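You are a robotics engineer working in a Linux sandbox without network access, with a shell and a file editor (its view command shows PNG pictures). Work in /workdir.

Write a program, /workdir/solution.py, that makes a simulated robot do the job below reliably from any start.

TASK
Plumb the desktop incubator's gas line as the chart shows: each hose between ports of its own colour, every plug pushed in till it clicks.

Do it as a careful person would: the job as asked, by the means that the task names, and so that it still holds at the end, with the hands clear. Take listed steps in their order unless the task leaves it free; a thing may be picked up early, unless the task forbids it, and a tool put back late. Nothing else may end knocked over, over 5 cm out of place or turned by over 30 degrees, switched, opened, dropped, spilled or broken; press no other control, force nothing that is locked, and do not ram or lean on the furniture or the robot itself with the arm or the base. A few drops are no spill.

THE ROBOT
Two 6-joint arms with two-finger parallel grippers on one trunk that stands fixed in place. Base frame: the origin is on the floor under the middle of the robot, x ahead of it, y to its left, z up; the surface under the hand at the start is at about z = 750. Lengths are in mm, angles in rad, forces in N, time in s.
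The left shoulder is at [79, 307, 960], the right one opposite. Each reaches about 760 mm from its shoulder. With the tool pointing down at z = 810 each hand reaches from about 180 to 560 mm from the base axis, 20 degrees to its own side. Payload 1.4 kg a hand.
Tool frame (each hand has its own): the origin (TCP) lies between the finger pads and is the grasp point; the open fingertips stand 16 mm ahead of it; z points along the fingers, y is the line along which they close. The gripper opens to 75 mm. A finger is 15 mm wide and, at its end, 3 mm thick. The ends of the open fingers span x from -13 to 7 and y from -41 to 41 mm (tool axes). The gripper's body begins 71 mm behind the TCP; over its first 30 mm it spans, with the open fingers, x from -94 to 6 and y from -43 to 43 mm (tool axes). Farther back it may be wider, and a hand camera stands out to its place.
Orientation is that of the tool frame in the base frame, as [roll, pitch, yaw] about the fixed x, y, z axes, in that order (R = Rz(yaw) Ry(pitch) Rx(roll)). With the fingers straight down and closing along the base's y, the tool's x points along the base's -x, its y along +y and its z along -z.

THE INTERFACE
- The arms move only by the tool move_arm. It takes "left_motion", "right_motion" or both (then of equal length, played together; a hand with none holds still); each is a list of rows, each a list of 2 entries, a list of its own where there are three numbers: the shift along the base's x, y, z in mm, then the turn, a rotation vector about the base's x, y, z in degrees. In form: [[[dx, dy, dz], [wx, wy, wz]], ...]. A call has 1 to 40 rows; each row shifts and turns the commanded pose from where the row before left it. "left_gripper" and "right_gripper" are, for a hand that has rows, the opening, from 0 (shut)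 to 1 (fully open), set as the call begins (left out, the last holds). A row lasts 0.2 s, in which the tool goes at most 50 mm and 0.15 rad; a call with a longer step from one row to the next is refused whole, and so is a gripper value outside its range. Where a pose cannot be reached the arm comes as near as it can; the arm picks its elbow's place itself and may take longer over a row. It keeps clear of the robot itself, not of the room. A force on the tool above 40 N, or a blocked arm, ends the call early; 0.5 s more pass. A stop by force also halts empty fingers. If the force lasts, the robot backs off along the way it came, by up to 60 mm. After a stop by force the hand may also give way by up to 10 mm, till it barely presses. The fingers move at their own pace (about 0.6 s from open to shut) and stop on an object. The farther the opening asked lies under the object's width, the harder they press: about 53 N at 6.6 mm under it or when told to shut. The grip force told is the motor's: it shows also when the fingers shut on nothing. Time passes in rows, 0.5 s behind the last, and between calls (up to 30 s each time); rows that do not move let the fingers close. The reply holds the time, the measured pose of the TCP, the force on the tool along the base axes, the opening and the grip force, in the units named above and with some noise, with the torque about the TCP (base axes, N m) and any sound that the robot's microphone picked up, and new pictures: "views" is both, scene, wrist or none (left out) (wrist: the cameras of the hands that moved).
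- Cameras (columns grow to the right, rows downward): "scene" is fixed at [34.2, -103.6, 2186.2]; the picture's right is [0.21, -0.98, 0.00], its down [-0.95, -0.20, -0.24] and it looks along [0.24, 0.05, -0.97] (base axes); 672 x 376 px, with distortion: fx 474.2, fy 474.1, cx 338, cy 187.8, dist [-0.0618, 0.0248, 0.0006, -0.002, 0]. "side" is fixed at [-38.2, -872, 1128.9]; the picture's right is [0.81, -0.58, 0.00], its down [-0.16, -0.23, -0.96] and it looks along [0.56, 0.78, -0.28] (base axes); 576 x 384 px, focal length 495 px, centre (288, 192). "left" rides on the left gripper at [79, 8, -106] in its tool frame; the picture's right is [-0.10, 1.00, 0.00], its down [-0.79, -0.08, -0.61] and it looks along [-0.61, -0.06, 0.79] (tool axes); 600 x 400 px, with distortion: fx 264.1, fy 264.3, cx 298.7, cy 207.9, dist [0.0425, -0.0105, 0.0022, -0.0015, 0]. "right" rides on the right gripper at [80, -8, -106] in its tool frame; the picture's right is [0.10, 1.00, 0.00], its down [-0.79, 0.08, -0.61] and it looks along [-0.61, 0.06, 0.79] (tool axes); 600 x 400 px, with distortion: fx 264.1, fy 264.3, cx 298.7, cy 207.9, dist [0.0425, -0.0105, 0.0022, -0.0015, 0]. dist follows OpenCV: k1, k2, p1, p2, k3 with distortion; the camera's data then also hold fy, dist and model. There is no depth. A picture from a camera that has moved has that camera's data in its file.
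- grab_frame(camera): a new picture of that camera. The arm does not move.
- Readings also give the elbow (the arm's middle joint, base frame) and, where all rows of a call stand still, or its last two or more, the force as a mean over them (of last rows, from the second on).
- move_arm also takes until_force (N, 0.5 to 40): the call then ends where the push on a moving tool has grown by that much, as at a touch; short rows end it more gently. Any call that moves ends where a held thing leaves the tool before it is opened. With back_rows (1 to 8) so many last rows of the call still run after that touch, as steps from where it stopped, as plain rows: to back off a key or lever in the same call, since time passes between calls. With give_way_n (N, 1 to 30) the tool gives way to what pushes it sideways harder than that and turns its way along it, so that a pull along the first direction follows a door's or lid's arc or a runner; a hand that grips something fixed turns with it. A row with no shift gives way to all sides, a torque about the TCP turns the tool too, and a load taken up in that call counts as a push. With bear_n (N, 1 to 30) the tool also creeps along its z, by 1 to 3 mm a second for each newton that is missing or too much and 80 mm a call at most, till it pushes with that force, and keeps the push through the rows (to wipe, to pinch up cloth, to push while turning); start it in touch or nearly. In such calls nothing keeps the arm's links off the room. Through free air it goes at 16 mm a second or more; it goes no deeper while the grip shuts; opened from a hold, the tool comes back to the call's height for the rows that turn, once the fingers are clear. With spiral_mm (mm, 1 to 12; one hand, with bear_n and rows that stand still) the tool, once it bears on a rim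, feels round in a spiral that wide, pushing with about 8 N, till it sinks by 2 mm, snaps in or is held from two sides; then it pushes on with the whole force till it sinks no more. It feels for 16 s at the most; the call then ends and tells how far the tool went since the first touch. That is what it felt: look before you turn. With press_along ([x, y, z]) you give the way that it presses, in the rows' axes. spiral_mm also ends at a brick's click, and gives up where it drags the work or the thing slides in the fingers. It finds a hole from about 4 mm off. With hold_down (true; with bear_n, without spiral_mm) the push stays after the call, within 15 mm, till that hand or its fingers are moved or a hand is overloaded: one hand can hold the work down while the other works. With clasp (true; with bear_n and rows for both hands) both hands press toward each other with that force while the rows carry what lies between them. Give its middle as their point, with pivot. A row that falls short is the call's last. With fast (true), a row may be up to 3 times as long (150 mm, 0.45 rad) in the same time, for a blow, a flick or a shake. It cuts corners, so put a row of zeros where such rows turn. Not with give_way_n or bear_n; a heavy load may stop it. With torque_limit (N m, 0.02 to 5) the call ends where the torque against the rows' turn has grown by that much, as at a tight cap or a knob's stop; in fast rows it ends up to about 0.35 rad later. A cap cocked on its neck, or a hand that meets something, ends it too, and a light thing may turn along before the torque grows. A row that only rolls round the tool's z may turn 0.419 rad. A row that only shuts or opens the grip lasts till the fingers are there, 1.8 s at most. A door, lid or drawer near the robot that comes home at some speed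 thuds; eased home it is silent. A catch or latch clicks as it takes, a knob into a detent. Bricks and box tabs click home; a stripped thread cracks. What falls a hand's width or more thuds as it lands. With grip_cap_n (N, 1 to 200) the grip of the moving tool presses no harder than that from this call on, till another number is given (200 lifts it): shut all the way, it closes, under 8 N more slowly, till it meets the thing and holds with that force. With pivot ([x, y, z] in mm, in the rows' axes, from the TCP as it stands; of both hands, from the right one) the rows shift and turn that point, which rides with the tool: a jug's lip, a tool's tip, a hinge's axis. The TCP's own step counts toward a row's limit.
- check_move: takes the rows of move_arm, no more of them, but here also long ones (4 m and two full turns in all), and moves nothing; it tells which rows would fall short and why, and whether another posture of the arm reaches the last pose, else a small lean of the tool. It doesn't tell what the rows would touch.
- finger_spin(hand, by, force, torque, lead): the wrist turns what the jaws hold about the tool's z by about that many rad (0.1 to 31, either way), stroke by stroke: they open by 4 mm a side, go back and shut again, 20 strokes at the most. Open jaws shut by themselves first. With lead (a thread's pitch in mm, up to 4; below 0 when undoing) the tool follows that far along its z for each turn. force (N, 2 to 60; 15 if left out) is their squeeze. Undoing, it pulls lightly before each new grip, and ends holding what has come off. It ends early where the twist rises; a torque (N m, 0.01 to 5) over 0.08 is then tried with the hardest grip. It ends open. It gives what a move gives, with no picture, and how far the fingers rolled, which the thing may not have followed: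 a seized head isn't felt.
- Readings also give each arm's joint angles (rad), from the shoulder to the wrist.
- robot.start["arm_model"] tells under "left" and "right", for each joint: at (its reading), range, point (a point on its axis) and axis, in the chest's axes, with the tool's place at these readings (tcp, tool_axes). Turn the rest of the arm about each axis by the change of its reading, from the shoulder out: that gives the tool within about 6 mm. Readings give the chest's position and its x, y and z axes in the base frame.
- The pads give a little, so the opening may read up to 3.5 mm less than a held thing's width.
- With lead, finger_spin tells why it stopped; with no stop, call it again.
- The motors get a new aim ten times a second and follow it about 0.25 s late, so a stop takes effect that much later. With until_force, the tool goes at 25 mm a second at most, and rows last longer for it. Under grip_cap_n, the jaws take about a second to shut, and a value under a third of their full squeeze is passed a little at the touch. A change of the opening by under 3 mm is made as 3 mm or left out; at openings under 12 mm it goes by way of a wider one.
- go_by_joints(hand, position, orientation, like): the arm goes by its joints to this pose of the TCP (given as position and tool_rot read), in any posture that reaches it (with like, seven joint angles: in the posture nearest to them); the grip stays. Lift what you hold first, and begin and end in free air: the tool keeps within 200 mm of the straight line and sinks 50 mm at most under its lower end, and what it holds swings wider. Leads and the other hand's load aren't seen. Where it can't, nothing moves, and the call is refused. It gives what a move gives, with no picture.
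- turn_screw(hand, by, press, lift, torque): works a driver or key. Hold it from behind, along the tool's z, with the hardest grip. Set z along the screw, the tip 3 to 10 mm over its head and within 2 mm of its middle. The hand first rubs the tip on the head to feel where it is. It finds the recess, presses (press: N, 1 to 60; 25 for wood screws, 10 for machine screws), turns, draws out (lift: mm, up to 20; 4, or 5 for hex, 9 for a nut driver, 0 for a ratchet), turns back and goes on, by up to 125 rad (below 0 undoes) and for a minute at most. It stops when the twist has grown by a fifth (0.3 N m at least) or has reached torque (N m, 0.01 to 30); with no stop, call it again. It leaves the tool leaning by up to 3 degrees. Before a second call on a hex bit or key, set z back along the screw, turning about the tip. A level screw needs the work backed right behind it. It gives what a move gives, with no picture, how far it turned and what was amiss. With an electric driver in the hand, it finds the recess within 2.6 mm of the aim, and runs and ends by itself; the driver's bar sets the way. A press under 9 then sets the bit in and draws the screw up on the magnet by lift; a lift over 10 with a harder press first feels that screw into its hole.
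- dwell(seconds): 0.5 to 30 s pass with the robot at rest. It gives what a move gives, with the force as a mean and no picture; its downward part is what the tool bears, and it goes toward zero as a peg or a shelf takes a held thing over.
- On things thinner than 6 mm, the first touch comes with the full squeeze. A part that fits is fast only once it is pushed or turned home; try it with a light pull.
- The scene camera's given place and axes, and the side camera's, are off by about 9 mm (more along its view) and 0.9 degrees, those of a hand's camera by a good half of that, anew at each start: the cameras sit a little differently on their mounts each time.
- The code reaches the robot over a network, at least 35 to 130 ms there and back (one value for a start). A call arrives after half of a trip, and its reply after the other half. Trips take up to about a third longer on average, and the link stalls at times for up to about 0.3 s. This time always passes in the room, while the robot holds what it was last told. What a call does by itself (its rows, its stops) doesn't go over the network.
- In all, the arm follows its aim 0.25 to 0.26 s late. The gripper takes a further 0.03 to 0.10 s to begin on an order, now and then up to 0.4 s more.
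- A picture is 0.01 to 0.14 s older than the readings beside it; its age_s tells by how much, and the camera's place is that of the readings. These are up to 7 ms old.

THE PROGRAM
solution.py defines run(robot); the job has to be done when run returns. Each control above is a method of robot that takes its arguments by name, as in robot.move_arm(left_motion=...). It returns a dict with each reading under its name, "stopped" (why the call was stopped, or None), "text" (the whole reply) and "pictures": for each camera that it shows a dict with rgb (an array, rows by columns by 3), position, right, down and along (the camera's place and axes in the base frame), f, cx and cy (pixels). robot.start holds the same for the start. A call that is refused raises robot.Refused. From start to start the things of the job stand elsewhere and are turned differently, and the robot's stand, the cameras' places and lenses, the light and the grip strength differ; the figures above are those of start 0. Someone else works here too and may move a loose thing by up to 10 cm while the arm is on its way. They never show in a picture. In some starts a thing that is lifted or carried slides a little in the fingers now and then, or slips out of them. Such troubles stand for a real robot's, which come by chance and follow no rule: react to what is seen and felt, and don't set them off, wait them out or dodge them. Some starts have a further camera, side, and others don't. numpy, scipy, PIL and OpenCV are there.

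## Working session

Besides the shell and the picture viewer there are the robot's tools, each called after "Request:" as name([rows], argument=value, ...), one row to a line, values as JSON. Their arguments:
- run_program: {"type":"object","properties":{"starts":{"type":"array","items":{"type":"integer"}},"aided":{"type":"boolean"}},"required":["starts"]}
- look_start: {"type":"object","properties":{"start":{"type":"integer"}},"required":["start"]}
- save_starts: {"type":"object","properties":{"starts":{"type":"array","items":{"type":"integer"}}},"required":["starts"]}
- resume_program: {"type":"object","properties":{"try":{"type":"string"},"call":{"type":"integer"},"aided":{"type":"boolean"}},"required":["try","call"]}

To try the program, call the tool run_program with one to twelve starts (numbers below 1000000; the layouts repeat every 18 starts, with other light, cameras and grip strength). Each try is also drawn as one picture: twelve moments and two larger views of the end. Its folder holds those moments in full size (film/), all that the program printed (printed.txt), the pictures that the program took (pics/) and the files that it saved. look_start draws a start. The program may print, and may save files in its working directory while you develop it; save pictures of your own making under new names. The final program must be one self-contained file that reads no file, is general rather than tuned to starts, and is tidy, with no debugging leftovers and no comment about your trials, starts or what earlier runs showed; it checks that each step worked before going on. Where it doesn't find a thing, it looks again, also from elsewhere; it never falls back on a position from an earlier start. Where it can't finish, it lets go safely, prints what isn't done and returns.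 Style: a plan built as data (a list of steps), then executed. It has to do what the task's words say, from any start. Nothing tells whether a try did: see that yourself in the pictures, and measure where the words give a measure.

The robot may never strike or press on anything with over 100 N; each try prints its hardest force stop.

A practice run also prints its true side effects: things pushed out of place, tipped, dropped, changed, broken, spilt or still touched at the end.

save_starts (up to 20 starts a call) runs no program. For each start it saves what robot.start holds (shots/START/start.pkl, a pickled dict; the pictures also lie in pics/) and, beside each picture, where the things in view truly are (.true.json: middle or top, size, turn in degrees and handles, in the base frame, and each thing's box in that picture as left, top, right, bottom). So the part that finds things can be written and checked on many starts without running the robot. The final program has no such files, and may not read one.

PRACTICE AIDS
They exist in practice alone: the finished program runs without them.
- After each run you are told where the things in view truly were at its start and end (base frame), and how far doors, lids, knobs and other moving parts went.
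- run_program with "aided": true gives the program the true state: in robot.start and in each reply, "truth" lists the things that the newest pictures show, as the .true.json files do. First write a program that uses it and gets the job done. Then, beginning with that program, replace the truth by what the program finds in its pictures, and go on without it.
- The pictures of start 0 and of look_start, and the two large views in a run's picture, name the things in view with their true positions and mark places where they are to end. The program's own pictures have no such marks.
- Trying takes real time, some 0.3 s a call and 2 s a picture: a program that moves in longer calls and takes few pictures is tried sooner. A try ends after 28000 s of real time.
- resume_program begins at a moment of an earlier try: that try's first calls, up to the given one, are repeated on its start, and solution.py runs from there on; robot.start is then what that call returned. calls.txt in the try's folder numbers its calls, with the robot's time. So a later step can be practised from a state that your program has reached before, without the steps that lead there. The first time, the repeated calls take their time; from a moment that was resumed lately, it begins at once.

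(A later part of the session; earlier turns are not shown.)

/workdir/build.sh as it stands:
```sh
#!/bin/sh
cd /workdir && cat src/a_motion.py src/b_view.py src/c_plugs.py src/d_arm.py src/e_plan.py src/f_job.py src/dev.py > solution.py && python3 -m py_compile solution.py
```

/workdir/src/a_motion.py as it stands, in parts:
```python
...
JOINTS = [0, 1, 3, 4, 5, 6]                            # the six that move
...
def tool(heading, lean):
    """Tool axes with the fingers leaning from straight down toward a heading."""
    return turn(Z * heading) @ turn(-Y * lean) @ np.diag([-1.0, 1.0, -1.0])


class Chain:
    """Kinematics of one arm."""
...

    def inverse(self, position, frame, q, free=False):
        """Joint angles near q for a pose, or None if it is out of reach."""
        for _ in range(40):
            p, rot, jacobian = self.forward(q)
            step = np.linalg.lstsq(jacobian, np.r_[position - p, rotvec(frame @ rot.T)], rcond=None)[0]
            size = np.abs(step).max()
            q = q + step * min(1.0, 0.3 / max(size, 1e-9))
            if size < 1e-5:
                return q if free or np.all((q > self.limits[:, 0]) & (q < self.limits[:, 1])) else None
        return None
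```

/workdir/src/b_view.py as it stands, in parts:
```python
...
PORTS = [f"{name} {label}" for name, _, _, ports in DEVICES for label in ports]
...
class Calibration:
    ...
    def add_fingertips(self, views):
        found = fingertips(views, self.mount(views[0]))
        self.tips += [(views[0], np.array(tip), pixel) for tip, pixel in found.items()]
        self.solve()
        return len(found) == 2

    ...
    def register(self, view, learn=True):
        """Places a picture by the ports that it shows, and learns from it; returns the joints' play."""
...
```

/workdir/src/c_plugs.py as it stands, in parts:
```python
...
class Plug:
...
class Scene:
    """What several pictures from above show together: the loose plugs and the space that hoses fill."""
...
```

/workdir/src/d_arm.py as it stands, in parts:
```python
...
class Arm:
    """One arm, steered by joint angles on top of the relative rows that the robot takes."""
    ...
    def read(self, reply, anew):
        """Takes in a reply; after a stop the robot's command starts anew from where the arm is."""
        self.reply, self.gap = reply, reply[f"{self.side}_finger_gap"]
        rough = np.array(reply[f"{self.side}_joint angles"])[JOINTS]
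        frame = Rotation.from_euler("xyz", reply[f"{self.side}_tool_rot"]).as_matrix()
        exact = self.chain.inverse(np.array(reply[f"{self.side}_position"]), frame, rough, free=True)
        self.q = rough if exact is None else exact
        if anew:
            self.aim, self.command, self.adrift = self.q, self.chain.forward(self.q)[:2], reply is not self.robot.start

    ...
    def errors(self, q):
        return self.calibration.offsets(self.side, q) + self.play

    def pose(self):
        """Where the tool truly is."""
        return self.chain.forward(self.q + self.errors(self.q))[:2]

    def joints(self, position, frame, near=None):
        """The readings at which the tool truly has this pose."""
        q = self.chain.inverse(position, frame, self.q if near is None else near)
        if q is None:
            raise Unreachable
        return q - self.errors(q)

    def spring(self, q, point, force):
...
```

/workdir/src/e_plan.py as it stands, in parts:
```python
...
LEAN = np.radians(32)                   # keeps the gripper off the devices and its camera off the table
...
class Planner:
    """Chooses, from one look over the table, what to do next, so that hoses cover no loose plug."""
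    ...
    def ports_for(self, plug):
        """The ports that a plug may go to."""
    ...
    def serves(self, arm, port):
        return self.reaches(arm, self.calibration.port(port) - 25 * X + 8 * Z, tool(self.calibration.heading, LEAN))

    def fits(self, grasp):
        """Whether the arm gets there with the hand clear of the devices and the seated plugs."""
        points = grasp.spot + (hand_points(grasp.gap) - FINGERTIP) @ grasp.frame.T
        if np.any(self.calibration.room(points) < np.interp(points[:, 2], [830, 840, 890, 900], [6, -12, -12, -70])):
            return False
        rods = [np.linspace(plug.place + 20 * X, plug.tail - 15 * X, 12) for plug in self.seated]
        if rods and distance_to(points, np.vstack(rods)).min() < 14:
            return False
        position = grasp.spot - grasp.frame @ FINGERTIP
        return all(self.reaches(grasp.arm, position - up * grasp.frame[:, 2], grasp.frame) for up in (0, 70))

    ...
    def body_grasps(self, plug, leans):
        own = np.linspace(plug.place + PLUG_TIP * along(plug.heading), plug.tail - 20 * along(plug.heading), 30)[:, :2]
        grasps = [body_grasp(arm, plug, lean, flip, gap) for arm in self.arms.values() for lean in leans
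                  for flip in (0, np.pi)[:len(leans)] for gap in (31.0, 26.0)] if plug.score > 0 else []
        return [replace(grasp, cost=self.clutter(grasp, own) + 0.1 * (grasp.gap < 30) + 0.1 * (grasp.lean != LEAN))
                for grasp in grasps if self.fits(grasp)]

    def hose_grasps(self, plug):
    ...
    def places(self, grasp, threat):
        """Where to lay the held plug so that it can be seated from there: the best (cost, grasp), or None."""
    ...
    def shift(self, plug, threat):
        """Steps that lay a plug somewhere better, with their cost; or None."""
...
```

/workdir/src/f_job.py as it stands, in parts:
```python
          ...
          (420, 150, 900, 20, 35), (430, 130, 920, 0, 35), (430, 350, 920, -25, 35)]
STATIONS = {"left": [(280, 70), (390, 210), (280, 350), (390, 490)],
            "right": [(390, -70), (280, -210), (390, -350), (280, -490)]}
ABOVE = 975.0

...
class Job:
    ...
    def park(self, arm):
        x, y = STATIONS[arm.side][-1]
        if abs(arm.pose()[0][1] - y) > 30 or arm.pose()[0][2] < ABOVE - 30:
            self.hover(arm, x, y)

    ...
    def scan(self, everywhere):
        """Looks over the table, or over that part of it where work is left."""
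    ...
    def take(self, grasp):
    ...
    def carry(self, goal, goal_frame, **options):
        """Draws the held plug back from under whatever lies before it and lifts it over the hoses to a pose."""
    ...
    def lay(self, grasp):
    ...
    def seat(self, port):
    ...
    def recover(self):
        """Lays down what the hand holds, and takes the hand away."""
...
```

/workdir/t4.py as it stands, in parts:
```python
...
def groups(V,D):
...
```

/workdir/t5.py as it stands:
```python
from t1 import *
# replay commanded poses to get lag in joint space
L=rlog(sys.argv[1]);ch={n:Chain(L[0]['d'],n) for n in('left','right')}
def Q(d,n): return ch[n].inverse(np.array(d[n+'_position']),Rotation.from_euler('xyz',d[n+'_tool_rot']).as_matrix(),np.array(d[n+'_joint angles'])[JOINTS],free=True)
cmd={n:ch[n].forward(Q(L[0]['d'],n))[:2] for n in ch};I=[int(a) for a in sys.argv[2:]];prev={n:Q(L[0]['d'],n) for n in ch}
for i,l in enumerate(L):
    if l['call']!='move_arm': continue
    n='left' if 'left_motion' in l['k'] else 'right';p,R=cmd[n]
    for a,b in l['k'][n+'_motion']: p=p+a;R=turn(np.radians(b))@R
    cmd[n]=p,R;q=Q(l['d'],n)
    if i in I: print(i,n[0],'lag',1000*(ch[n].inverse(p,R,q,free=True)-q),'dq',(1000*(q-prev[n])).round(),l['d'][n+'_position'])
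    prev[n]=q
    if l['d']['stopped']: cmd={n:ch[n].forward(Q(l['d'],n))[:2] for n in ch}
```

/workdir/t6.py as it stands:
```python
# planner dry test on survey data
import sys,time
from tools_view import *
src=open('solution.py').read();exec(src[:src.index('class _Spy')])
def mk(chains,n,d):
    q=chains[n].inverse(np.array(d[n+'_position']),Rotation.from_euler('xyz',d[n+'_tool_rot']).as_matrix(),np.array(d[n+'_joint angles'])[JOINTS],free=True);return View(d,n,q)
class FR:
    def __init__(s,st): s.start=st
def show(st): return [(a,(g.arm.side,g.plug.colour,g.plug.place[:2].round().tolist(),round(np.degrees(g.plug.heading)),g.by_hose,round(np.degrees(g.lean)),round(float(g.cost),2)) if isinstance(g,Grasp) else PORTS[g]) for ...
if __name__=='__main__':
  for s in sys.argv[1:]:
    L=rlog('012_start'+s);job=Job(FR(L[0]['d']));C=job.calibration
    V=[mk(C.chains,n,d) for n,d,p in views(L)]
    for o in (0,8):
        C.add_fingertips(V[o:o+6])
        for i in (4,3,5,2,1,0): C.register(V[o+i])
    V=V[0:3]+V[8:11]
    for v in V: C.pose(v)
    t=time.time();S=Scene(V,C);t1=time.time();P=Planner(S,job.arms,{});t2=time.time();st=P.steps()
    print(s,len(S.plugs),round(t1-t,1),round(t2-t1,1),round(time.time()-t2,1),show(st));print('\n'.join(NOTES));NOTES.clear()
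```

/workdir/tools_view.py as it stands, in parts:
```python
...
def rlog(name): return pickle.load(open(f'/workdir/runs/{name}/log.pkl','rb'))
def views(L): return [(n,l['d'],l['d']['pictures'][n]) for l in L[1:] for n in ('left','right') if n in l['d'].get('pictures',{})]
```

Request:
run_program(starts=[0,3,7,5], aided=true)

```text
start 0: the program ran to its end; ended at 31 s after 15 calls; force stops 0; side effects: none; picture: runs/014_start0/film.png
truly, at the start (base frame, mm): black gas hose middle [296.0, 367.0, 753.0]; black hose plug middle [410.0, 384.0, 758.0], turned -97.0 degrees; black hose plug middle [404.0, 325.0, 758.0], turned -97.0 degrees; black gas hose middle [252.0, 131.0, 753.0]; black hose plug middle [361.0, 94.0, 758.0], turned -124.0 degrees; black hose plug middle [328.0, 44.0, 758.0], turned -124.0 degrees; yellow gas hose middle [349.0, 232.0, 753.0]; yellow hose plug middle [465.0, 207.0, 758.0], turned -117.0 degrees; yellow hose plug middle [438.0, 153.0, 758.0], turned -117.0 degrees; blue gas hose middle [349.0, -29.0, 753.0]; blue hose plug middle [467.0, -14.0, 758.0], turned -97.0 degrees; blue hose plug middle [460.0, -74.0, 758.0], turned -97.0 degrees; green gas hose middle [255.0, -294.0, 753.0]; green hose plug middle [360.0, -246.0, 758.0], turned -80.0 degrees; green hose plug middle [370.0, -305.0, 758.0], turned -80.0 degrees; blue gas hose middle [330.0, -429.0, 753.0]
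truly, at the end (base frame, mm): black gas hose middle [296.0, 367.0, 753.0]; black hose plug middle [410.0, 384.0, 758.0], turned -97.0 degrees; black hose plug middle [404.0, 325.0, 758.0], turned -97.0 degrees; black gas hose middle [252.0, 131.0, 753.0]; black hose plug middle [361.0, 94.0, 758.0], turned -124.0 degrees; black hose plug middle [328.0, 44.0, 758.0], turned -124.0 degrees; yellow gas hose middle [349.0, 232.0, 753.0]; yellow hose plug middle [465.0, 207.0, 758.0], turned -117.0 degrees; yellow hose plug middle [438.0, 153.0, 758.0], turned -117.0 degrees; blue gas hose middle [349.0, -29.0, 753.0]; blue hose plug middle [467.0, -14.0, 758.0], turned -97.0 degrees; blue hose plug middle [460.0, -74.0, 758.0], turned -97.0 degrees; green gas hose middle [255.0, -294.0, 753.0]; green hose plug middle [360.0, -246.0, 758.0], turned -80.0 degrees; green hose plug middle [370.0, -305.0, 758.0], turned -80.0 degrees; blue gas hose middle [330.0, -429.0, 753.0]

  File "solution.py", line 1012, in hover
    arm.go(*[(back, frame)] * bool(position[2] < 870), (np.array([x, y, ABOVE]), tool(0, 0)), **options)
    ~~~~~~^^^^^^^^^^^^^^^^^^^^^^^^^^^^^^^^^^^^^^^^^^^^^^^^^^^^^^^^^^^^^^^^^^^^^^^^^^^^^^^^^^^^^^^^^^^^^^
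  File "solution.py", line 683, in go
    path = np.array(self.line(poses, step))
                    ~~~~~~~~~^^^^^^^^^^^^^
  File "solution.py", line 677, in line
    path.append(self.joints(position + (goal - position) * t, turn(swing * t) @ frame, path[-1]))
                ~~~~~~~~~~~^^^^^^^^^^^^^^^^^^^^^^^^^^^^^^^^^^^^^^^^^^^^^^^^^^^^^^^^^^^^^^^^^^^^^
  File "solution.py", line 637, in joints
    raise Unreachable
<run_path>.Unreachable

real 40 cpu 5

start 3: the program ran to its end; ended at 27 s after 14 calls; force stops 0; side effects: none; picture: runs/014_start3/film.png
truly, at the start (base frame, mm): black gas hose middle [311.0, 493.0, 753.0]; black hose plug middle [421.0, 457.0, 758.0], turned -123.0 degrees; black hose plug middle [388.0, 407.0, 758.0], turned -123.0 degrees; black gas hose middle [378.0, 204.0, 753.0]; black hose plug middle [497.0, 225.0, 758.0], turned -116.0 degrees; black hose plug middle [471.0, 171.0, 758.0], turned -116.0 degrees; yellow gas hose middle [310.0, 250.0, 753.0]; yellow hose plug middle [412.0, 311.0, 758.0], turned -73.0 degrees; yellow hose plug middle [429.0, 254.0, 758.0], turned -74.0 degrees; blue gas hose middle [342.0, 51.0, 753.0]; blue hose plug middle [445.0, 109.0, 758.0], turned -75.0 degrees; blue hose plug middle [460.0, 51.0, 758.0], turned -75.0 degrees; green gas hose middle [257.0, -201.0, 752.0]; green hose plug middle [355.0, -140.0, 758.0], turned -73.0 degrees; green hose plug middle [373.0, -198.0, 759.0], turned -74.0 degrees; blue gas hose middle [396.0, -284.0, 753.0]
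truly, at the end (base frame, mm): black gas hose middle [311.0, 493.0, 753.0]; black hose plug middle [421.0, 457.0, 758.0], turned -123.0 degrees; black hose plug middle [388.0, 407.0, 758.0], turned -123.0 degrees; black gas hose middle [378.0, 204.0, 753.0]; black hose plug middle [497.0, 225.0, 758.0], turned -116.0 degrees; black hose plug middle [471.0, 171.0, 758.0], turned -116.0 degrees; yellow gas hose middle [310.0, 250.0, 753.0]; yellow hose plug middle [412.0, 311.0, 758.0], turned -73.0 degrees; yellow hose plug middle [429.0, 254.0, 758.0], turned -74.0 degrees; blue gas hose middle [342.0, 51.0, 753.0]; blue hose plug middle [445.0, 109.0, 758.0], turned -75.0 degrees; blue hose plug middle [460.0, 51.0, 758.0], turned -75.0 degrees; green gas hose middle [257.0, -201.0, 752.0]; green hose plug middle [355.0, -140.0, 758.0], turned -73.0 degrees; green hose plug middle [373.0, -198.0, 759.0], turned -74.0 degrees; blue gas hose middle [396.0, -284.0, 753.0]

  File "solution.py", line 1012, in hover
    arm.go(*[(back, frame)] * bool(position[2] < 870), (np.array([x, y, ABOVE]), tool(0, 0)), **options)
    ~~~~~~^^^^^^^^^^^^^^^^^^^^^^^^^^^^^^^^^^^^^^^^^^^^^^^^^^^^^^^^^^^^^^^^^^^^^^^^^^^^^^^^^^^^^^^^^^^^^^
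  File "solution.py", line 683, in go
    path = np.array(self.line(poses, step))
                    ~~~~~~~~~^^^^^^^^^^^^^
  File "solution.py", line 677, in line
    path.append(self.joints(position + (goal - position) * t, turn(swing * t) @ frame, path[-1]))
                ~~~~~~~~~~~^^^^^^^^^^^^^^^^^^^^^^^^^^^^^^^^^^^^^^^^^^^^^^^^^^^^^^^^^^^^^^^^^^^^^
  File "solution.py", line 637, in joints
    raise Unreachable
<run_path>.Unreachable

real 37 cpu 5

start 7: the program ran to its end; ended at 26 s after 14 calls; force stops 0; side effects: none; picture: runs/014_start7/film.png
truly, at the start (base frame, mm): black gas hose middle [364.0, 514.0, 753.0]; black hose plug middle [480.0, 517.0, 758.0], turned -104.0 degrees; black hose plug middle [465.0, 459.0, 758.0], turned -104.0 degrees; black gas hose middle [355.0, 227.0, 753.0]; black hose plug middle [466.0, 261.0, 758.0], turned -88.0 degrees; black hose plug middle [468.0, 201.0, 758.0], turned -88.0 degrees; yellow gas hose middle [315.0, 383.0, 753.0]; yellow hose plug middle [432.0, 363.0, 758.0], turned -115.0 degrees; yellow hose plug middle [407.0, 308.0, 758.0], turned -115.0 degrees; blue gas hose middle [299.0, 29.0, 753.0]; blue hose plug middle [374.0, 123.0, 758.0], turned -55.0 degrees; blue hose plug middle [406.0, 77.0, 758.0], turned -50.0 degrees; green gas hose middle [368.0, 23.0, 755.0]; green hose plug middle [482.0, 3.0, 758.0], turned -117.0 degrees; green hose plug middle [457.0, -53.0, 758.0], turned -116.0 degrees; blue gas hose middle [412.0, -414.0, 753.0]
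truly, at the end (base frame, mm): black gas hose middle [364.0, 514.0, 753.0]; black hose plug middle [480.0, 517.0, 758.0], turned -104.0 degrees; black hose plug middle [465.0, 459.0, 758.0], turned -104.0 degrees; black gas hose middle [355.0, 227.0, 753.0]; black hose plug middle [466.0, 261.0, 758.0], turned -88.0 degrees; black hose plug middle [468.0, 201.0, 758.0], turned -88.0 degrees; yellow gas hose middle [315.0, 383.0, 753.0]; yellow hose plug middle [432.0, 363.0, 758.0], turned -115.0 degrees; yellow hose plug middle [407.0, 308.0, 758.0], turned -115.0 degrees; blue gas hose middle [299.0, 29.0, 753.0]; blue hose plug middle [374.0, 123.0, 758.0], turned -55.0 degrees; blue hose plug middle [406.0, 77.0, 758.0], turned -50.0 degrees; green gas hose middle [368.0, 23.0, 755.0]; green hose plug middle [482.0, 3.0, 758.0], turned -117.0 degrees; green hose plug middle [457.0, -53.0, 758.0], turned -116.0 degrees; blue gas hose middle [412.0, -414.0, 753.0]

  File "solution.py", line 1012, in hover
    arm.go(*[(back, frame)] * bool(position[2] < 870), (np.array([x, y, ABOVE]), tool(0, 0)), **options)
    ~~~~~~^^^^^^^^^^^^^^^^^^^^^^^^^^^^^^^^^^^^^^^^^^^^^^^^^^^^^^^^^^^^^^^^^^^^^^^^^^^^^^^^^^^^^^^^^^^^^^
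  File "solution.py", line 683, in go
    path = np.array(self.line(poses, step))
                    ~~~~~~~~~^^^^^^^^^^^^^
  File "solution.py", line 677, in line
    path.append(self.joints(position + (goal - position) * t, turn(swing * t) @ frame, path[-1]))
                ~~~~~~~~~~~^^^^^^^^^^^^^^^^^^^^^^^^^^^^^^^^^^^^^^^^^^^^^^^^^^^^^^^^^^^^^^^^^^^^^
  File "solution.py", line 637, in joints
    raise Unreachable
<run_path>.Unreachable

real 37 cpu 5

start 5: the program ran to its end; ended at 32 s after 15 calls; force stops 0; side effects: none; picture: runs/014_start5/film.png
truly, at the start (base frame, mm): black gas hose middle [282.0, 414.0, 753.0]; black hose plug middle [397.0, 409.0, 758.0], turned -108.0 degrees; black hose plug middle [379.0, 351.0, 758.0], turned -108.0 degrees; black gas hose middle [359.0, 91.0, 753.0]; black hose plug middle [440.0, 173.0, 758.0], turned -60.0 degrees; black hose plug middle [470.0, 121.0, 758.0], turned -60.0 degrees; yellow gas hose middle [341.0, 305.0, 753.0]; yellow hose plug middle [459.0, 292.0, 758.0], turned -111.0 degrees; yellow hose plug middle [438.0, 236.0, 758.0], turned -111.0 degrees; blue gas hose middle [364.0, -64.0, 756.0]; blue hose plug middle [416.0, 37.0, 758.0], turned -46.0 degrees; blue hose plug middle [466.0, 5.0, 758.0], turned -43.0 degrees; green gas hose middle [377.0, -95.0, 755.0]; green hose plug middle [493.0, -78.0, 759.0], turned -94.0 degrees; green hose plug middle [483.0, -109.0, 758.0], turned -80.0 degrees; blue gas hose middle [407.0, -404.0, 753.0]
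truly, at the end (base frame, mm): black gas hose middle [282.0, 414.0, 753.0]; black hose plug middle [397.0, 409.0, 758.0], turned -108.0 degrees; black hose plug middle [379.0, 351.0, 758.0], turned -108.0 degrees; black gas hose middle [359.0, 91.0, 753.0]; black hose plug middle [440.0, 173.0, 758.0], turned -60.0 degrees; black hose plug middle [470.0, 121.0, 758.0], turned -60.0 degrees; yellow gas hose middle [341.0, 305.0, 753.0]; yellow hose plug middle [459.0, 292.0, 758.0], turned -111.0 degrees; yellow hose plug middle [438.0, 236.0, 758.0], turned -111.0 degrees; blue gas hose middle [364.0, -64.0, 756.0]; blue hose plug middle [416.0, 37.0, 758.0], turned -46.0 degrees; blue hose plug middle [466.0, 5.0, 758.0], turned -43.0 degrees; green gas hose middle [377.0, -95.0, 755.0]; green hose plug middle [493.0, -78.0, 759.0], turned -94.0 degrees; green hose plug middle [483.0, -109.0, 758.0], turned -80.0 degrees; blue gas hose middle [407.0, -404.0, 753.0]

  File "solution.py", line 1012, in hover
    arm.go(*[(back, frame)] * bool(position[2] < 870), (np.array([x, y, ABOVE]), tool(0, 0)), **options)
    ~~~~~~^^^^^^^^^^^^^^^^^^^^^^^^^^^^^^^^^^^^^^^^^^^^^^^^^^^^^^^^^^^^^^^^^^^^^^^^^^^^^^^^^^^^^^^^^^^^^^
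  File "solution.py", line 683, in go
    path = np.array(self.line(poses, step))
                    ~~~~~~~~~^^^^^^^^^^^^^
  File "solution.py", line 677, in line
    path.append(self.joints(position + (goal - position) * t, turn(swing * t) @ frame, path[-1]))
                ~~~~~~~~~~~^^^^^^^^^^^^^^^^^^^^^^^^^^^^^^^^^^^^^^^^^^^^^^^^^^^^^^^^^^^^^^^^^^^^^
  File "solution.py", line 637, in joints
    raise Unreachable
<run_path>.Unreachable

real 40 cpu 5
```

```bash
cd /workdir && python3 - <<'EOF'
from t6 import *
L=rlog('012_start5');c=Chain(L[0]['d'],'left')
for y in (70,210,350,490):
    for z in (940,975,1010):
        o=[]
        for x in (280,320,350,390):
            for l in (0,8):
                q=c.inverse(np.array([x,y,z],float),tool(0,np.radians(l)),c.rest,free=True);o.append('----' if q is None else f'{q[3]:.2f}')
        print(y,z,o)
EOF
```

```text
70 940 ['1.21', '1.10', '1.25', '1.12', '1.30', '1.15', '1.40', '1.21']
70 975 ['1.34', '1.23', '1.39', '1.26', '1.44', '1.29', '1.56', '1.36']
70 1010 ['1.49', '1.37', '1.54', '1.40', '1.60', '1.44', '1.78', '1.53']
210 940 ['1.16', '1.05', '1.17', '1.04', '1.20', '1.05', '1.26', '1.09']
210 975 ['1.30', '1.19', '1.31', '1.18', '1.34', '1.19', '1.40', '1.23']
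210 1010 ['1.44', '1.32', '1.45', '1.32', '1.48', '1.33', '1.55', '1.37']
350 940 ['1.16', '1.04', '1.17', '1.03', '1.19', '1.04', '1.25', '1.08']
350 975 ['1.30', '1.18', '1.31', '1.17', '1.33', '1.18', '1.38', '1.21']
350 1010 ['1.44', '1.32', '1.45', '1.31', '1.47', '1.32', '1.53', '1.36']
490 940 ['1.18', '1.07', '1.22', '1.08', '1.26', '1.11', '1.34', '1.16']
490 975 ['1.32', '1.21', '1.35', '1.22', '1.40', '1.25', '1.48', '1.30']
490 1010 ['1.46', '1.35', '1.50', '1.36', '1.55', '1.39', '1.66', '1.46']
```

```bash
cd /workdir && python3 - <<'EOF'
s=open('src/f_job.py').read()
s=s.replace('''STATIONS = {"left": [(280, 70), (390, 210), (280, 350), (390, 490)],
            "right": [(390, -70), (280, -210), (390, -350), (280, -490)]}
ABOVE = 975.0''','''STATIONS = {"left": [(275, 70), (380, 210), (275, 350), (370, 490)],
            "right": [(350, -70), (275, -210), (380, -350), (275, -490)]}
ABOVE = 965.0''')
open('src/f_job.py','w').write(s)
s=open('src/d_arm.py').read()
s=s.replace('''        if q is None:
            raise Unreachable
        return q - self.errors(q)
''','''        if q is None:
            raise Unreachable
        return np.clip(q - self.errors(q), *(self.chain.limits + [0.03, -0.03]).T)
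''').replace("frame, rough, free=True)","frame, rough)")
open('src/d_arm.py','w').write(s)
s=open('src/a_motion.py').read()
s=s.replace("def inverse(self, position, frame, q, free=False):","def inverse(self, position, frame, q):")
s=s.replace("return q if free or np.all((q > self.limits[:, 0]) & (q < self.limits[:, 1])) else None","return q")
open('src/a_motion.py','w').write(s)
EOF
sed -i 's/,free=True//' t6.py t5.py
./build.sh
cat > dry.py <<'EOF'
# kinematic stand-in robot: checks row limits, joint limits and exceptions in the motion code
from t6 import *
class Fake:
    class Refused(Exception): pass
    def __init__(s,st): s.start=st;s.d=dict(st,stopped=None);s.ch={n:Chain(st,n) for n in('left','right')};s.n=0;s.rows=0;s.worst=9
    def go_by_joints(s,**k): return dict(s.d)
    def move_arm(s,**k):
        s.n+=1;f=3 if k.get('fast') else 1;s.d['heard']='snap' if f>1 else None
        for n in ('left','right'):
            assert len(k.get(n+'_motion',[]))<=40
            if n+'_gripper' in k: s.d[n+'_finger_gap']=max(GAP[0],75*k[n+'_gripper'])
            for a,b in k.get(n+'_motion',[]):
                assert np.linalg.norm(a)<50*f and np.linalg.norm(np.radians(b))<.15*f;s.rows+=1
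                s.d[n+'_position']=np.add(s.d[n+'_position'],a);R=Rotation.from_rotvec(b,degrees=True)*Rotation.from_euler('xyz',s.d[n+'_tool_rot']);s.d[n+'_tool_rot']=R.as_euler('xyz')
                q=np.array(s.d[n+'_joint angles']);w=s.ch[n].inverse(s.d[n+'_position'],R.as_matrix(),q[JOINTS]);q[JOINTS]=w;s.d[n+'_joint angles']=q
                m=min((w-s.ch[n].limits[:,0]).min(),(s.ch[n].limits[:,1]-w).min())
                if m<0: print('limit',n,f,w.round(2).tolist())
        return dict(s.d)
GAP=[15]
s=sys.argv[1];L=rlog('012_start'+s);F=Fake(L[0]['d']);job=Job(F);C=job.calibration
V=[mk(C.chains,n,d) for n,d,p in views(L)]
for o in (0,8):
    C.add_fingertips(V[o:o+6])
    for i in (4,3,5,2,1,0): C.register(V[o+i])
V=V[0:3]+V[8:11]
for v in V: C.pose(v)
S=Scene(V,C);Arm.look=lambda self,learn=False:V[0];fit_plug=lambda v,im,c,g:Plug(c,np.r_[g[:2],758],g[2])
Scene_=Scene;Scene=lambda v,c:S
def land(self,point,goal,frame,way,press,old=Arm.land):
    old(self,point,goal,frame,way,press);return goal
Arm.land=land
for a in job.arms.values(): job.park(a)
job.scan(True);P=Planner(S,job.arms,{})
for plug in P.loose:
    for port in P.ports_for(plug):
        G=[g for g in P.body_grasps(plug,(LEAN,)) if P.serves(g.arm,port)]
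        if G: job.take(G[0]);job.seat(port);C.plugged.clear();job.scan(True)
        else: print('no direct',PORTS[port],plug.place)
    if plug is P.loose[0] or plug is P.loose[5]:
        f=P.shift(plug,[]);print(f and (round(f[0],2),show(f[1])))
        for a,g in f[1]: getattr(job,a)(g)
        g=min(P.hose_grasps(plug),key=lambda g:g.cost);pl=P.places(g,[]);print(show([('h',g),('l',pl[1])]));GAP[0]=4;job.take(g);job.lay(pl[1]);GAP[0]=15
        job.take(G[0]);job.carry(np.array([450,G[0].spot[1],800]),tool(0,LEAN));job.recover()
print('calls',F.n,'rows',F.rows)
EOF
python3 dry.py 0 2>&1 | tail -30 | cut -c1-200
```

```text
Traceback (most recent call last):
  File "/workdir/dry.py", line 37, in <module>
    if G: job.take(G[0]);job.seat(port);C.plugged.clear();job.scan(True)
          ~~~~~~~~^^^^^^
  File "<string>", line 1098, in take
t6.Failed: the plug is no longer where it was
```

```bash
cd /workdir && python3 - <<'EOF'
s=open('dry.py').read()
s=s.replace("from t6 import *","exec(open('t6.py').read().split(\"if __name__\")[0])")
open('dry.py','w').write(s)
EOF
python3 dry.py 0 2>&1 | tail -30 | cut -c1-200; wc -l solution.py src/*
```

```text
(np.float64(0.96), [('take', ('left', 'black', [407.0, 324.0], -7, True, 32, 0.35)), ('lay', ('left', 'black', [430.0, 280.0], -19, True, 32, 0.35))])
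Traceback (most recent call last):
  File "/workdir/dry.py", line 41, in <module>
    for a,g in f[1]: getattr(job,a)(g)
                     ~~~~~~~~~~~~~~^^^
  File "<string>", line 1111, in take
Failed: the fingers missed
  1248 solution.py
    67 src/a_motion.py
   359 src/b_view.py
   157 src/c_plugs.py
   130 src/d_arm.py
    26 src/dev.py
   269 src/e_plan.py
   240 src/f_job.py
  2496 total
```

```bash
cd /workdir && sed -i 's/        for a,g in f\[1\]: getattr(job,a)(g)/        for a,g in f[1]: GAP[0]=4 if g.by_hose else 15;getattr(job,a)(g);GAP[0]=15/' dry.py && python3 dry.py 0 2>&1 | tail -30 | cut -c1-200
```

```text
(np.float64(0.96), [('take', ('left', 'black', [407.0, 324.0], -7, True, 32, 0.35)), ('lay', ('left', 'black', [430.0, 280.0], -19, True, 32, 0.35))])
[('h', ('left', 'black', [407.0, 324.0], -7, True, 32, 0.35)), ('l', ('left', 'black', [430.0, 280.0], -19, True, 32, 0.35))]
no direct splitter TEST [470.4 209.5 758. ]
(np.float64(0.93), [('take', ('left', 'yellow', [470.0, 210.0], -27, True, 32, 0.35)), ('lay', ('left', 'yellow', [440.0, 210.0], -33, True, 32, 0.35))])
[('h', ('left', 'yellow', [470.0, 210.0], -27, True, 32, 0.35)), ('l', ('left', 'yellow', [440.0, 210.0], -33, True, 32, 0.35))]
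Traceback (most recent call last):
  File "/workdir/dry.py", line 43, in <module>
    job.take(G[0]);job.carry(np.array([450,G[0].spot[1],800]),tool(0,LEAN));job.recover()
             ~^^^
IndexError: list index out of range
```

```bash
cd /workdir && sed -i 's/\[6, -12, -12, -70\]/[6, -16, -16, -70]/' src/e_plan.py && ./build.sh && python3 dry.py 0 2>&1 | tail -4 | cut -c1-200
```

```text
[('h', ('left', 'black', [407.0, 324.0], -7, True, 32, 0.35)), ('l', ('left', 'black', [430.0, 280.0], -19, True, 32, 0.35))]
(np.float64(0.75), [('take', ('left', 'yellow', [470.0, 210.0], -27, False, 32, 0.26)), ('lay', ('left', 'yellow', [440.0, 210.0], -33, False, 32, 0.26))])
[('h', ('left', 'yellow', [470.0, 210.0], -27, True, 32, 0.35)), ('l', ('left', 'yellow', [440.0, 210.0], -33, True, 32, 0.35))]
calls 290 rows 2409
```

Request:
run_program(starts=[0,3,7,5], aided=true)

```text
start 0: the program ran to its end; ended at 366 s after 132 calls; force stops 0; side effects: none; picture: runs/015_start0/film.png
truly, at the start (base frame, mm): black gas hose middle [296.0, 367.0, 753.0]; black hose plug middle [410.0, 384.0, 758.0], turned -97.0 degrees; black hose plug middle [404.0, 325.0, 758.0], turned -97.0 degrees; black gas hose middle [252.0, 131.0, 753.0]; black hose plug middle [361.0, 94.0, 758.0], turned -124.0 degrees; black hose plug middle [328.0, 44.0, 758.0], turned -124.0 degrees; yellow gas hose middle [349.0, 232.0, 753.0]; yellow hose plug middle [465.0, 207.0, 758.0], turned -117.0 degrees; yellow hose plug middle [438.0, 153.0, 758.0], turned -117.0 degrees; blue gas hose middle [349.0, -29.0, 753.0]; blue hose plug middle [467.0, -14.0, 758.0], turned -97.0 degrees; blue hose plug middle [460.0, -74.0, 758.0], turned -97.0 degrees; green gas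 hose middle [255.0, -294.0, 753.0]; green hose plug middle [360.0, -246.0, 758.0], turned -80.0 degrees; green hose plug middle [370.0, -305.0, 758.0], turned -80.0 degrees; blue gas hose middle [330.0, -429.0, 753.0]
truly, at the end (base frame, mm): black gas hose middle [375.0, 316.0, 769.0]; black hose plug middle [485.0, 355.0, 789.0], turned -91.0 degrees; black hose plug middle [485.0, 278.0, 789.0], turned -90.0 degrees; black gas hose middle [254.0, 129.0, 753.0]; black hose plug middle [362.0, 84.0, 758.0], turned -125.0 degrees; black hose plug middle [328.0, 44.0, 758.0], turned -124.0 degrees; yellow gas hose middle [367.0, 39.0, 768.0]; yellow hose plug middle [447.0, 175.0, 759.0], turned -51.0 degrees; yellow hose plug middle [486.0, -50.0, 790.0], turned -90.0 degrees; blue gas hose middle [380.0, -28.0, 770.0]; blue hose plug middle [486.0, 67.0, 790.0], turned -90.0 degrees; blue hose plug middle [486.0, -123.0, 790.0], turned -91.0 degrees; green gas hose middle [255.0, -294.0, 753.0]; green hose plug middle [360.0, -246.0, 758.0], turned -80.0 degrees; green hose plug middle [370.0, -305.0, 758.0], turned -80.0 degrees; blue gas hose middle [330.0, -429.0, 753.0]
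 steps = planner.loose, planner.steps()
                                       ~~~~~~~~~~~~~^^
  File "solution.py", line 979, in steps
    found = self.shift(victim, [] if victim is plug else [self.foresee(plug, port)[0]])
  File "solution.py", line 953, in shift
    found = self.places(grasp, threat)
  File "solution.py", line 923, in places
    if self.ways[plug, partner] is not None:
       ~~~~~~~~~^^^^^^^^^^^^^^^
KeyError: (Plug(colour='black', place=array([331.8,  45.8, 758. ]), heading=np.float64(-0.6135987755982981), score=np.float64(0.77095726538951), port=None), Plug(colour='black', place=array([203.8, 374.3, 758. ]), heading=np.float64(1.5779938779914928), score=0.0, port=None))

real 555 cpu 77

start 3: the program ran to its end; ended at 295 s after 108 calls; force stops 0; side effects: none; picture: runs/015_start3/film.png
truly, at the start (base frame, mm): black gas hose middle [311.0, 493.0, 753.0]; black hose plug middle [421.0, 457.0, 758.0], turned -123.0 degrees; black hose plug middle [388.0, 407.0, 758.0], turned -123.0 degrees; black gas hose middle [378.0, 204.0, 753.0]; black hose plug middle [497.0, 225.0, 758.0], turned -116.0 degrees; black hose plug middle [471.0, 171.0, 758.0], turned -116.0 degrees; yellow gas hose middle [310.0, 250.0, 753.0]; yellow hose plug middle [412.0, 311.0, 758.0], turned -73.0 degrees; yellow hose plug middle [429.0, 254.0, 758.0], turned -74.0 degrees; blue gas hose middle [342.0, 51.0, 753.0]; blue hose plug middle [445.0, 109.0, 758.0], turned -75.0 degrees; blue hose plug middle [460.0, 51.0, 758.0], turned -75.0 degrees; green gas hose middle [257.0, -201.0, 752.0]; green hose plug middle [355.0, -140.0, 758.0], turned -73.0 degrees; green hose plug middle [373.0, -198.0, 759.0], turned -74.0 degrees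; blue gas hose middle [396.0, -284.0, 753.0]
truly, at the end (base frame, mm): black gas hose middle [405.0, 389.0, 764.0]; black hose plug middle [471.0, 489.0, 758.0], turned -55.0 degrees; black hose plug middle [535.0, 378.0, 791.0], turned -90.0 degrees; black gas hose middle [448.0, 52.0, 772.0]; black hose plug middle [539.0, -11.0, 765.0], turned 168.0 degrees; black hose plug middle [494.0, 145.0, 761.0], turned -74.0 degrees; yellow gas hose middle [427.0, 130.0, 771.0]; yellow hose plug middle [535.0, 213.0, 789.0], turned -90.0 degrees; yellow hose plug middle [536.0, 50.0, 790.0], turned -90.0 degrees; blue gas hose middle [408.0, -13.0, 762.0]; blue hose plug middle [467.0, 103.0, 758.0], turned -36.0 degrees; blue hose plug middle [536.0, -23.0, 790.0], turned -90.0 degrees; green gas hose middle [257.0, -201.0, 752.0]; green hose plug middle [355.0, -140.0, 758.0], turned -73.0 degrees; green hose plug middle [373.0, -198.0, 759.0], turned -74.0 degrees; blue gas hose middle [396.0, -284.0, 753.0]
   ~~~~~~~~~~~~~^^
  File "solution.py", line 979, in steps
    found = self.shift(victim, [] if victim is plug else [self.foresee(plug, port)[0]])
  File "solution.py", line 950, in shift
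    grasps += self.hose_grasps(plug)
              ~~~~~~~~~~~~~~~~^^^^^^
  File "solution.py", line 887, in hose_grasps
    way, grasps = self.ways[plug, self.partner[plug]], []
                  ~~~~~~~~~^^^^^^^^^^^^^^^^^^^^^^^^^^
KeyError: (Plug(colour='black', place=array([506. , 133.5, 758. ]), heading=np.float64(1.1431975511965975), score=np.float64(0.8772204509049726), port=None), Plug(colour='black', place=array([244. ,  86.4, 758. ]), heading=np.float64(1.2847902047863902), score=0.0, port=None))

real 493 cpu 66

start 7: the program ran to its end; ended at 1234 s after 411 calls; force stops 0; side effects: none; picture: runs/015_start7/film.png
truly, at the start (base frame, mm): black gas hose middle [364.0, 514.0, 753.0]; black hose plug middle [480.0, 517.0, 758.0], turned -104.0 degrees; black hose plug middle [465.0, 459.0, 758.0], turned -104.0 degrees; black gas hose middle [355.0, 227.0, 753.0]; black hose plug middle [466.0, 261.0, 758.0], turned -88.0 degrees; black hose plug middle [468.0, 201.0, 758.0], turned -88.0 degrees; yellow gas hose middle [315.0, 383.0, 753.0]; yellow hose plug middle [432.0, 363.0, 758.0], turned -115.0 degrees; yellow hose plug middle [407.0, 308.0, 758.0], turned -115.0 degrees; blue gas hose middle [299.0, 29.0, 753.0]; blue hose plug middle [374.0, 123.0, 758.0], turned -55.0 degrees; blue hose plug middle [406.0, 77.0, 758.0], turned -50.0 degrees; green gas hose middle [368.0, 23.0, 755.0]; green hose plug middle [482.0, 3.0, 758.0], turned -117.0 degrees; green hose plug middle [457.0, -53.0, 758.0], turned -116.0 degrees; blue gas hose middle [412.0, -414.0, 753.0]
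truly, at the end (base frame, mm): black gas hose middle [426.0, 466.0, 770.0]; black hose plug middle [535.0, 505.0, 789.0], turned -91.0 degrees; black hose plug middle [535.0, 428.0, 789.0], turned -90.0 degrees; black gas hose middle [413.0, 295.0, 764.0]; black hose plug middle [496.0, 353.0, 758.0], turned -75.0 degrees; black hose plug middle [535.0, 310.0, 789.0], turned -89.0 degrees; yellow gas hose middle [424.0, 274.0, 763.0]; yellow hose plug middle [535.0, 263.0, 789.0], turned -91.0 degrees; yellow hose plug middle [483.0, 376.0, 759.0], turned -26.0 degrees; blue gas hose middle [359.0, 37.0, 754.0]; blue hose plug middle [338.0, 156.0, 758.0], turned -11.0 degrees; blue hose plug middle [411.0, 144.0, 759.0], turned -4.0 degrees; green gas hose middle [445.0, 45.0, 770.0]; green hose plug middle [536.0, 170.0, 790.0], turned -89.0 degrees; green hose plug middle [536.0, -78.0, 790.0], turned -92.0 degrees; blue gas hose middle [436.0, -120.0, 771.0]
open: ['filter OUT', 'splitter A', 'gas check IN', 'humidifier A IN']
real 1893 cpu 287

start 5: the program crashed; ended at 1440 s after 481 calls; force stops 5, the hardest at 48 N; side effects: gashose black2 is still touched; picture: runs/015_start5/film.png
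truly, at the start (base frame, mm): black gas hose middle [282.0, 414.0, 753.0]; black hose plug middle [397.0, 409.0, 758.0], turned -108.0 degrees; black hose plug middle [379.0, 351.0, 758.0], turned -108.0 degrees; black gas hose middle [359.0, 91.0, 753.0]; black hose plug middle [440.0, 173.0, 758.0], turned -60.0 degrees; black hose plug middle [470.0, 121.0, 758.0], turned -60.0 degrees; yellow gas hose middle [341.0, 305.0, 753.0]; yellow hose plug middle [459.0, 292.0, 758.0], turned -111.0 degrees; yellow hose plug middle [438.0, 236.0, 758.0], turned -111.0 degrees; blue gas hose middle [364.0, -64.0, 756.0]; blue hose plug middle [416.0, 37.0, 758.0], turned -46.0 degrees; blue hose plug middle [466.0, 5.0, 758.0], turned -43.0 degrees; green gas hose middle [377.0, -95.0, 755.0]; green hose plug middle [493.0, -78.0, 759.0], turned -94.0 degrees; green hose plug middle [483.0, -109.0, 758.0], turned -80.0 degrees; blue gas hose middle [407.0, -404.0, 753.0]
truly, at the end (base frame, mm): black gas hose middle [426.0, 368.0, 770.0]; black hose plug middle [535.0, 405.0, 789.0], turned -90.0 degrees; black hose plug middle [535.0, 328.0, 789.0], turned -89.0 degrees; black gas hose middle [447.0, 385.0, 871.0]; black hose plug middle [456.0, 428.0, 824.0], turned -145.0 degrees; black hose plug middle [533.0, 274.0, 793.0], turned -97.0 degrees; yellow gas hose middle [442.0, 94.0, 786.0]; yellow hose plug middle [535.0, 162.0, 789.0], turned -87.0 degrees; yellow hose plug middle [535.0, 1.0, 790.0], turned -93.0 degrees; blue gas hose middle [424.0, 29.0, 763.0]; blue hose plug middle [534.0, 116.0, 789.0], turned -88.0 degrees; blue hose plug middle [528.0, -24.0, 758.0], turned -68.0 degrees; green gas hose middle [424.0, -107.0, 762.0]; green hose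 plug middle [526.0, -45.0, 760.0], turned -98.0 degrees; green hose plug middle [535.0, -179.0, 789.0], turned -91.0 degrees; blue gas hose middle [435.0, -222.0, 771.0]
open: ['splitter IN', 'splitter B', 'humidifier A IN']
Traceback (most recent call last):
  File "solution.py", line 1247, in run
    _pickle.dump([(n, [(next(i for i in range(n - 1, 0, -1) if LOG[i]['d'].get(v.side + '_finger_gap') is not None and v.side in LOG[i]['d'].get('pictures', {}) and np.abs(np.array(LOG[i]['d'][v.side + '_joint angles'])[JOINTS] - v.q).max() < .004), v.side, v.place, v.axes) for v in vs], c.state, pl, tr) for n, vs, c, pl, tr in KEEP], open('keep.pkl', 'wb'))
                        ~~~~^^^^^^^^^^^^^^^^^^^^^^^^^^^^^^^^^^^^^^^^^^^^^^^^^^^^^^^^^^^^^^^^^^^^^^^^^^^^^^^^^^^^^^^^^^^^^^^^^^^^^^^^^^^^^^^^^^^^^^^^^^^^^^^^^^^^^^^^^^^^^^^^^^^^^^^^^^^^^^^^^^^^^^^^^^^^^^^^^^^^^^^^^^^^^^^^^^^^^^^^^^^^^^^^^^^^^^^^^^^^
StopIteration
```

```bash
cd /workdir && cat > nn.py <<'EOF'
import sys,re
# compact notes: one line per take
r=sys.argv[1];out=[];cur=''
for l in open(f'runs/{r}/notes.txt'):
    m=re.match(r'\[(\d+)\] +(.*)',l.rstrip())
    if not m: continue
    n,t=m.groups();t=re.sub(r' +',' ',t).replace('[ ','[').replace('humidifier ','h').replace('splitter ','s').replace('incubator ','i').replace('filter ','f').replace("'",'')
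    if t.startswith(('pair','options')):
        if '-v' in sys.argv: out+=[cur,f'   {t}'];cur=''
    elif t.startswith('TAKE'): out.append(cur);cur=f'[{n}] '+re.sub(r' t [\d.]+| lean 32| gap 31.0','',t[5:])
    elif t.startswith('push'): cur+=' P'+t.split()[1]+('*' if 'snap' in t else '')
    elif t.startswith('land'): cur+=' l'+(re.sub(r'\.\d*','',t[t.index('['):]) if '-l' in sys.argv else '')
    elif t.startswith('down'): cur+=' d'+re.sub(r'\.\d*','',t[5:])
    elif t.startswith('pre'): cur+=' pre'+t.split()[-1]
    elif t.startswith('stand'): pass
    elif t.startswith('gap'): cur+=' g'+t[4:]
    else: cur+=' '+t.replace('Failed','')[:70]
print('\n'.join(o for o in out+[cur] if o))
EOF
python3 nn.py 015_start0 -v; echo; python3 nn.py 015_start3; echo; python3 nn.py 015_start7
```

```text
 survey 14 [509.8 0. 357.3]
   pair black 4 4 [8.1, 198.0, 198.0]
   pair blue 4 4 [9.7, 198.0, 198.0]
   pair green 4 4 [14.2, 69.2, 163.3]
   options [(fIN, 0.3, 0.0), (hA IN, 0.4, 0.0), (iA, 0.4, 5.9), (gas OUT, 0.8, 0.0), (fOUT, 1.3, 0.0)]
[23] blue right [465.2 -73.2] -7 cost 0.0 pre0.98 d[-2 -0 -0] g15.1 SEAT hA IN l P22 P28 P34*
   pair black 4 4 [7.3, 198.0, 198.0]
   pair blue 3 3 [9.7, 198.0, 198.0]
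   pair green 4 4 [16.2, 70.3, 164.6]
   options [(fIN, 0.3, 0.1), (sA, 0.5, 0.0), (gas OUT, 0.7, 0.0), (gas check IN, 1.0, 0.0), (fOUT, 1.3, 0.0)]
[44] black left [405.6 325.2] -7 cost 0.07 pre0.6 d[-4 1 -0] d[-1 -0 -0] g15.0 SEAT fIN l l P28 P34*
   pair black 3 3 [9.5, 198.0, 198.0]
   pair blue 3 3 [9.1, 198.0, 198.0]
   pair green 4 4 [13.0, 71.3, 166.9]
   options [(gas OUT, 0.0, 0.0), (sA, 0.4, 0.0), (gas check IN, 1.0, 0.0), (sTEST, 1.4, 0.0), (iB, 1.4, 0.5)]
[65] black left [429.2 391.2] 33 cost 0.0 pre0.82 d[-4 0 -0 ] d[-1 0 -0] g14.8 SEAT gas OUT l P28 P34 l l l l P28 P34 l l l l P28*
   pair blue 3 3 [10.1, 198.0, 198.0]
   pair green 4 4 [16.9, 73.3, 164.6]
   options [(sA, 0.5, 0.0), (gas check IN, 1.0, 0.0), (fOUT, 1.3, 0.1), (sIN, 1.3, 0.0), (sTEST, 1.3, 0.0)]
[97] blue left [469.4 -17.2] 15 cost 0.0 pre1.0 d[-1 1 -0] g14.8 SEAT sA l P28*
   pair green 4 4 [12.8, 71.9, 166.8]
   options [(gas check IN, 0.4, 0.0), (iA, 0.4, 5.9), (sB, 1.1, 0.0), (sTEST, 1.4, 0.0), (iB, 1.4, 0.7)]
[114] yellow left [443.2 155.5] -26 cost 0.0 pre0.99 d[-4 0 -0] d[-0 -0 -0] g15.0 SEAT gas check IN l P28*
   pair black 2 1 [2.9]
   pair green 4 4 [15.0, 71.3, 163.1]
   options [(iA, 0.4, 6.1), (fOUT, 0.9, None), (sTEST, 1.0, 0.0), (sB, 1.1, 0.0), (sIN, 1.3, 0.4)]

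 survey 14 [558. -0. 445.8]
[22] black left [399.8 402. ] -36 cost 0.0 pre0.97 d[-4 -3 -0] d[-1 -1 -0] g14.6 SEAT fIN l l P22 P28 P34*
[44] blue left [464.8 41.2] 12 cost 0.0 pre0.99 d[-3 1 -0] d[-1 0 -0] g15.0 SEAT hA IN l P28*
[62] yellow left [438.4 246. ] 15 cost 0.0 pre0.99 d[-5 1 -0] d[-2 0 -1 ] g15.0 SEAT gas check IN l l l l P28 P34*
[86] yellow left [424.9 250.8] 67 cost 0.0 pre0.99 d[-1 3 -0] d[-1 -0 -0 ] g14.6 SEAT sTEST l l P28 P34*

 survey 14 [546. 0. 506.5]
[22] black left [454.7 460. ] -15 cost 0.02 pre0.74 d[-3 -1 -0] d[-0 -0 -0] g15.0 SEAT fIN l P22 P28 P34*
[43] black left [485.8 523.4] 19 cost 0.0 pre0.89 d[-3 1 -0] d[-0 -0 -0] g14.6 SEAT gas OUT l l P28*
[62] green right [449.6 -51. ] -24 cost 0.0 pre0.98 d[-0 -1 -0] g14.8 SEAT hB IN l P28 P34*
[81] blue left [419.4 30.2] 33 lean 0 cost 0.12 pre0.99 d[2 -1 0] g15.0 LAY [360. 60.] 34
[96] green left [436. 100.3] 43 cost 0.0 pre0.96 d[-0 2 -0] g14.8 SEAT sB l P28*
[113] green right [502.7 -189.2] 4 cost 0.0 pre0.96 d[-4 -0 -0] d[-1 -0 -0] g15.0 SEAT hB OUT l P28 P34*
[133] green right [505.4 -244.3] -19 cost 0.0 pre0.96 d[-3 -0 -0] d[-1 -0 -0] g14.8 SEAT iB l P28*
[151] blue right [497.8 -344.4] 22 cost 0.0 pre0.98 d[-3 1 -0] d[0 -0 -0] g15.2 SEAT hA OUT l P28 P34*
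[172] black left [456.4 261.6] 3 cost 0.0 pre0.96 d[-3 -0 -0] d[-1 0 -0] g15.2 LAY [470. 310.] 17
[187] yellow left [423.2 364.6] -24 cost 0.0 pre0.99 d[-4 -2 -0] d[-1 0 -0] g15.0 SEAT sTEST l P28*
[204] blue right [444.8 -143.9] -44 hose gap 20.0 cost 0.45 d[-0 -1 -0] g3.2 LAY [460. -180.] -34
[219] black left [469.2 311.6] 13 lean 15 gap 26.0 cost 0.2 pre0.79 d[-3 -0 -0] d[-0 -0 -0] g15.0 LAY [420. 380.] 34
[234] blue right [462.4 -176.8] -42 cost 0.0 pre0.83 d[-1 -3 -0] g14.6 SEAT iA l P28*
[250] black left [462. 206.3] -12 cost 0.0 pre0.97 d[-5 1 -0] d[-0 0 -0] g14.8 SEAT sIN l P28 P34*
[267] black left [428.6 386.6] 43 hose gap 20.0 cost 0.45 d[-4 1 -0 ] g3.2 LAY [470. 360.] 28
[283] blue left [347.4 132.6] 84 lean 0 gap 26.0 cost 0.2 pre0.98 d[-1 -1 -0] g15.2 LAY [330. 110.] 34
[299] blue left [324.8 125.8] 87 lean 0 cost 0.1 pre0.98 d[0 -2 -0] g15.0 LAY [330. 100.] 34
[315] yellow left [472.8 381.8] 69 lean 0 gap 26.0 cost 0.37 pre0.97 d[2 2 5] d[-3 -1 7] d[-2 -2 8] FAILED ("something is in the fingers way")
[329] blue left [322.8 121.6] 89 lean 0 cost 0.13 pre0.98 d[-0 -3 0] g15.0 LAY [340. 140.] 34
[345] yellow left [474.4 379.8] 71 lean 0 gap 26.0 cost 0.44 pre0.99 d[3 2 5 ] d[-0 -0 6] FAILED ("something is in the fingers way")
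[358] yellow left [474.4 379.4] 69 lean 0 gap 26.0 cost 0.35 pre0.99 d[2 1 6] d[-2 -2 8] d[-1 -1 8] FAILED ("something is in the fingers way")
[372] yellow left [475.2 378.2] 71 lean 0 gap 26.0 cost 0.36 pre1.0 d[2 3 5] d[-1 -0 7] FAILED ("something is in the fingers way")
[385] yellow left [475.6 375.6] 71 lean 0 gap 26.0 cost 0.39 pre0.98 d[-2 -0 8] d[0 -2 9] FAILED ("something is in the fingers way")
[398] yellow left [476.4 373.4] 69 lean 0 gap 26.0 cost 0.43 pre0.99 d[0 1 8] FAILED ("something is in the fingers way")
```

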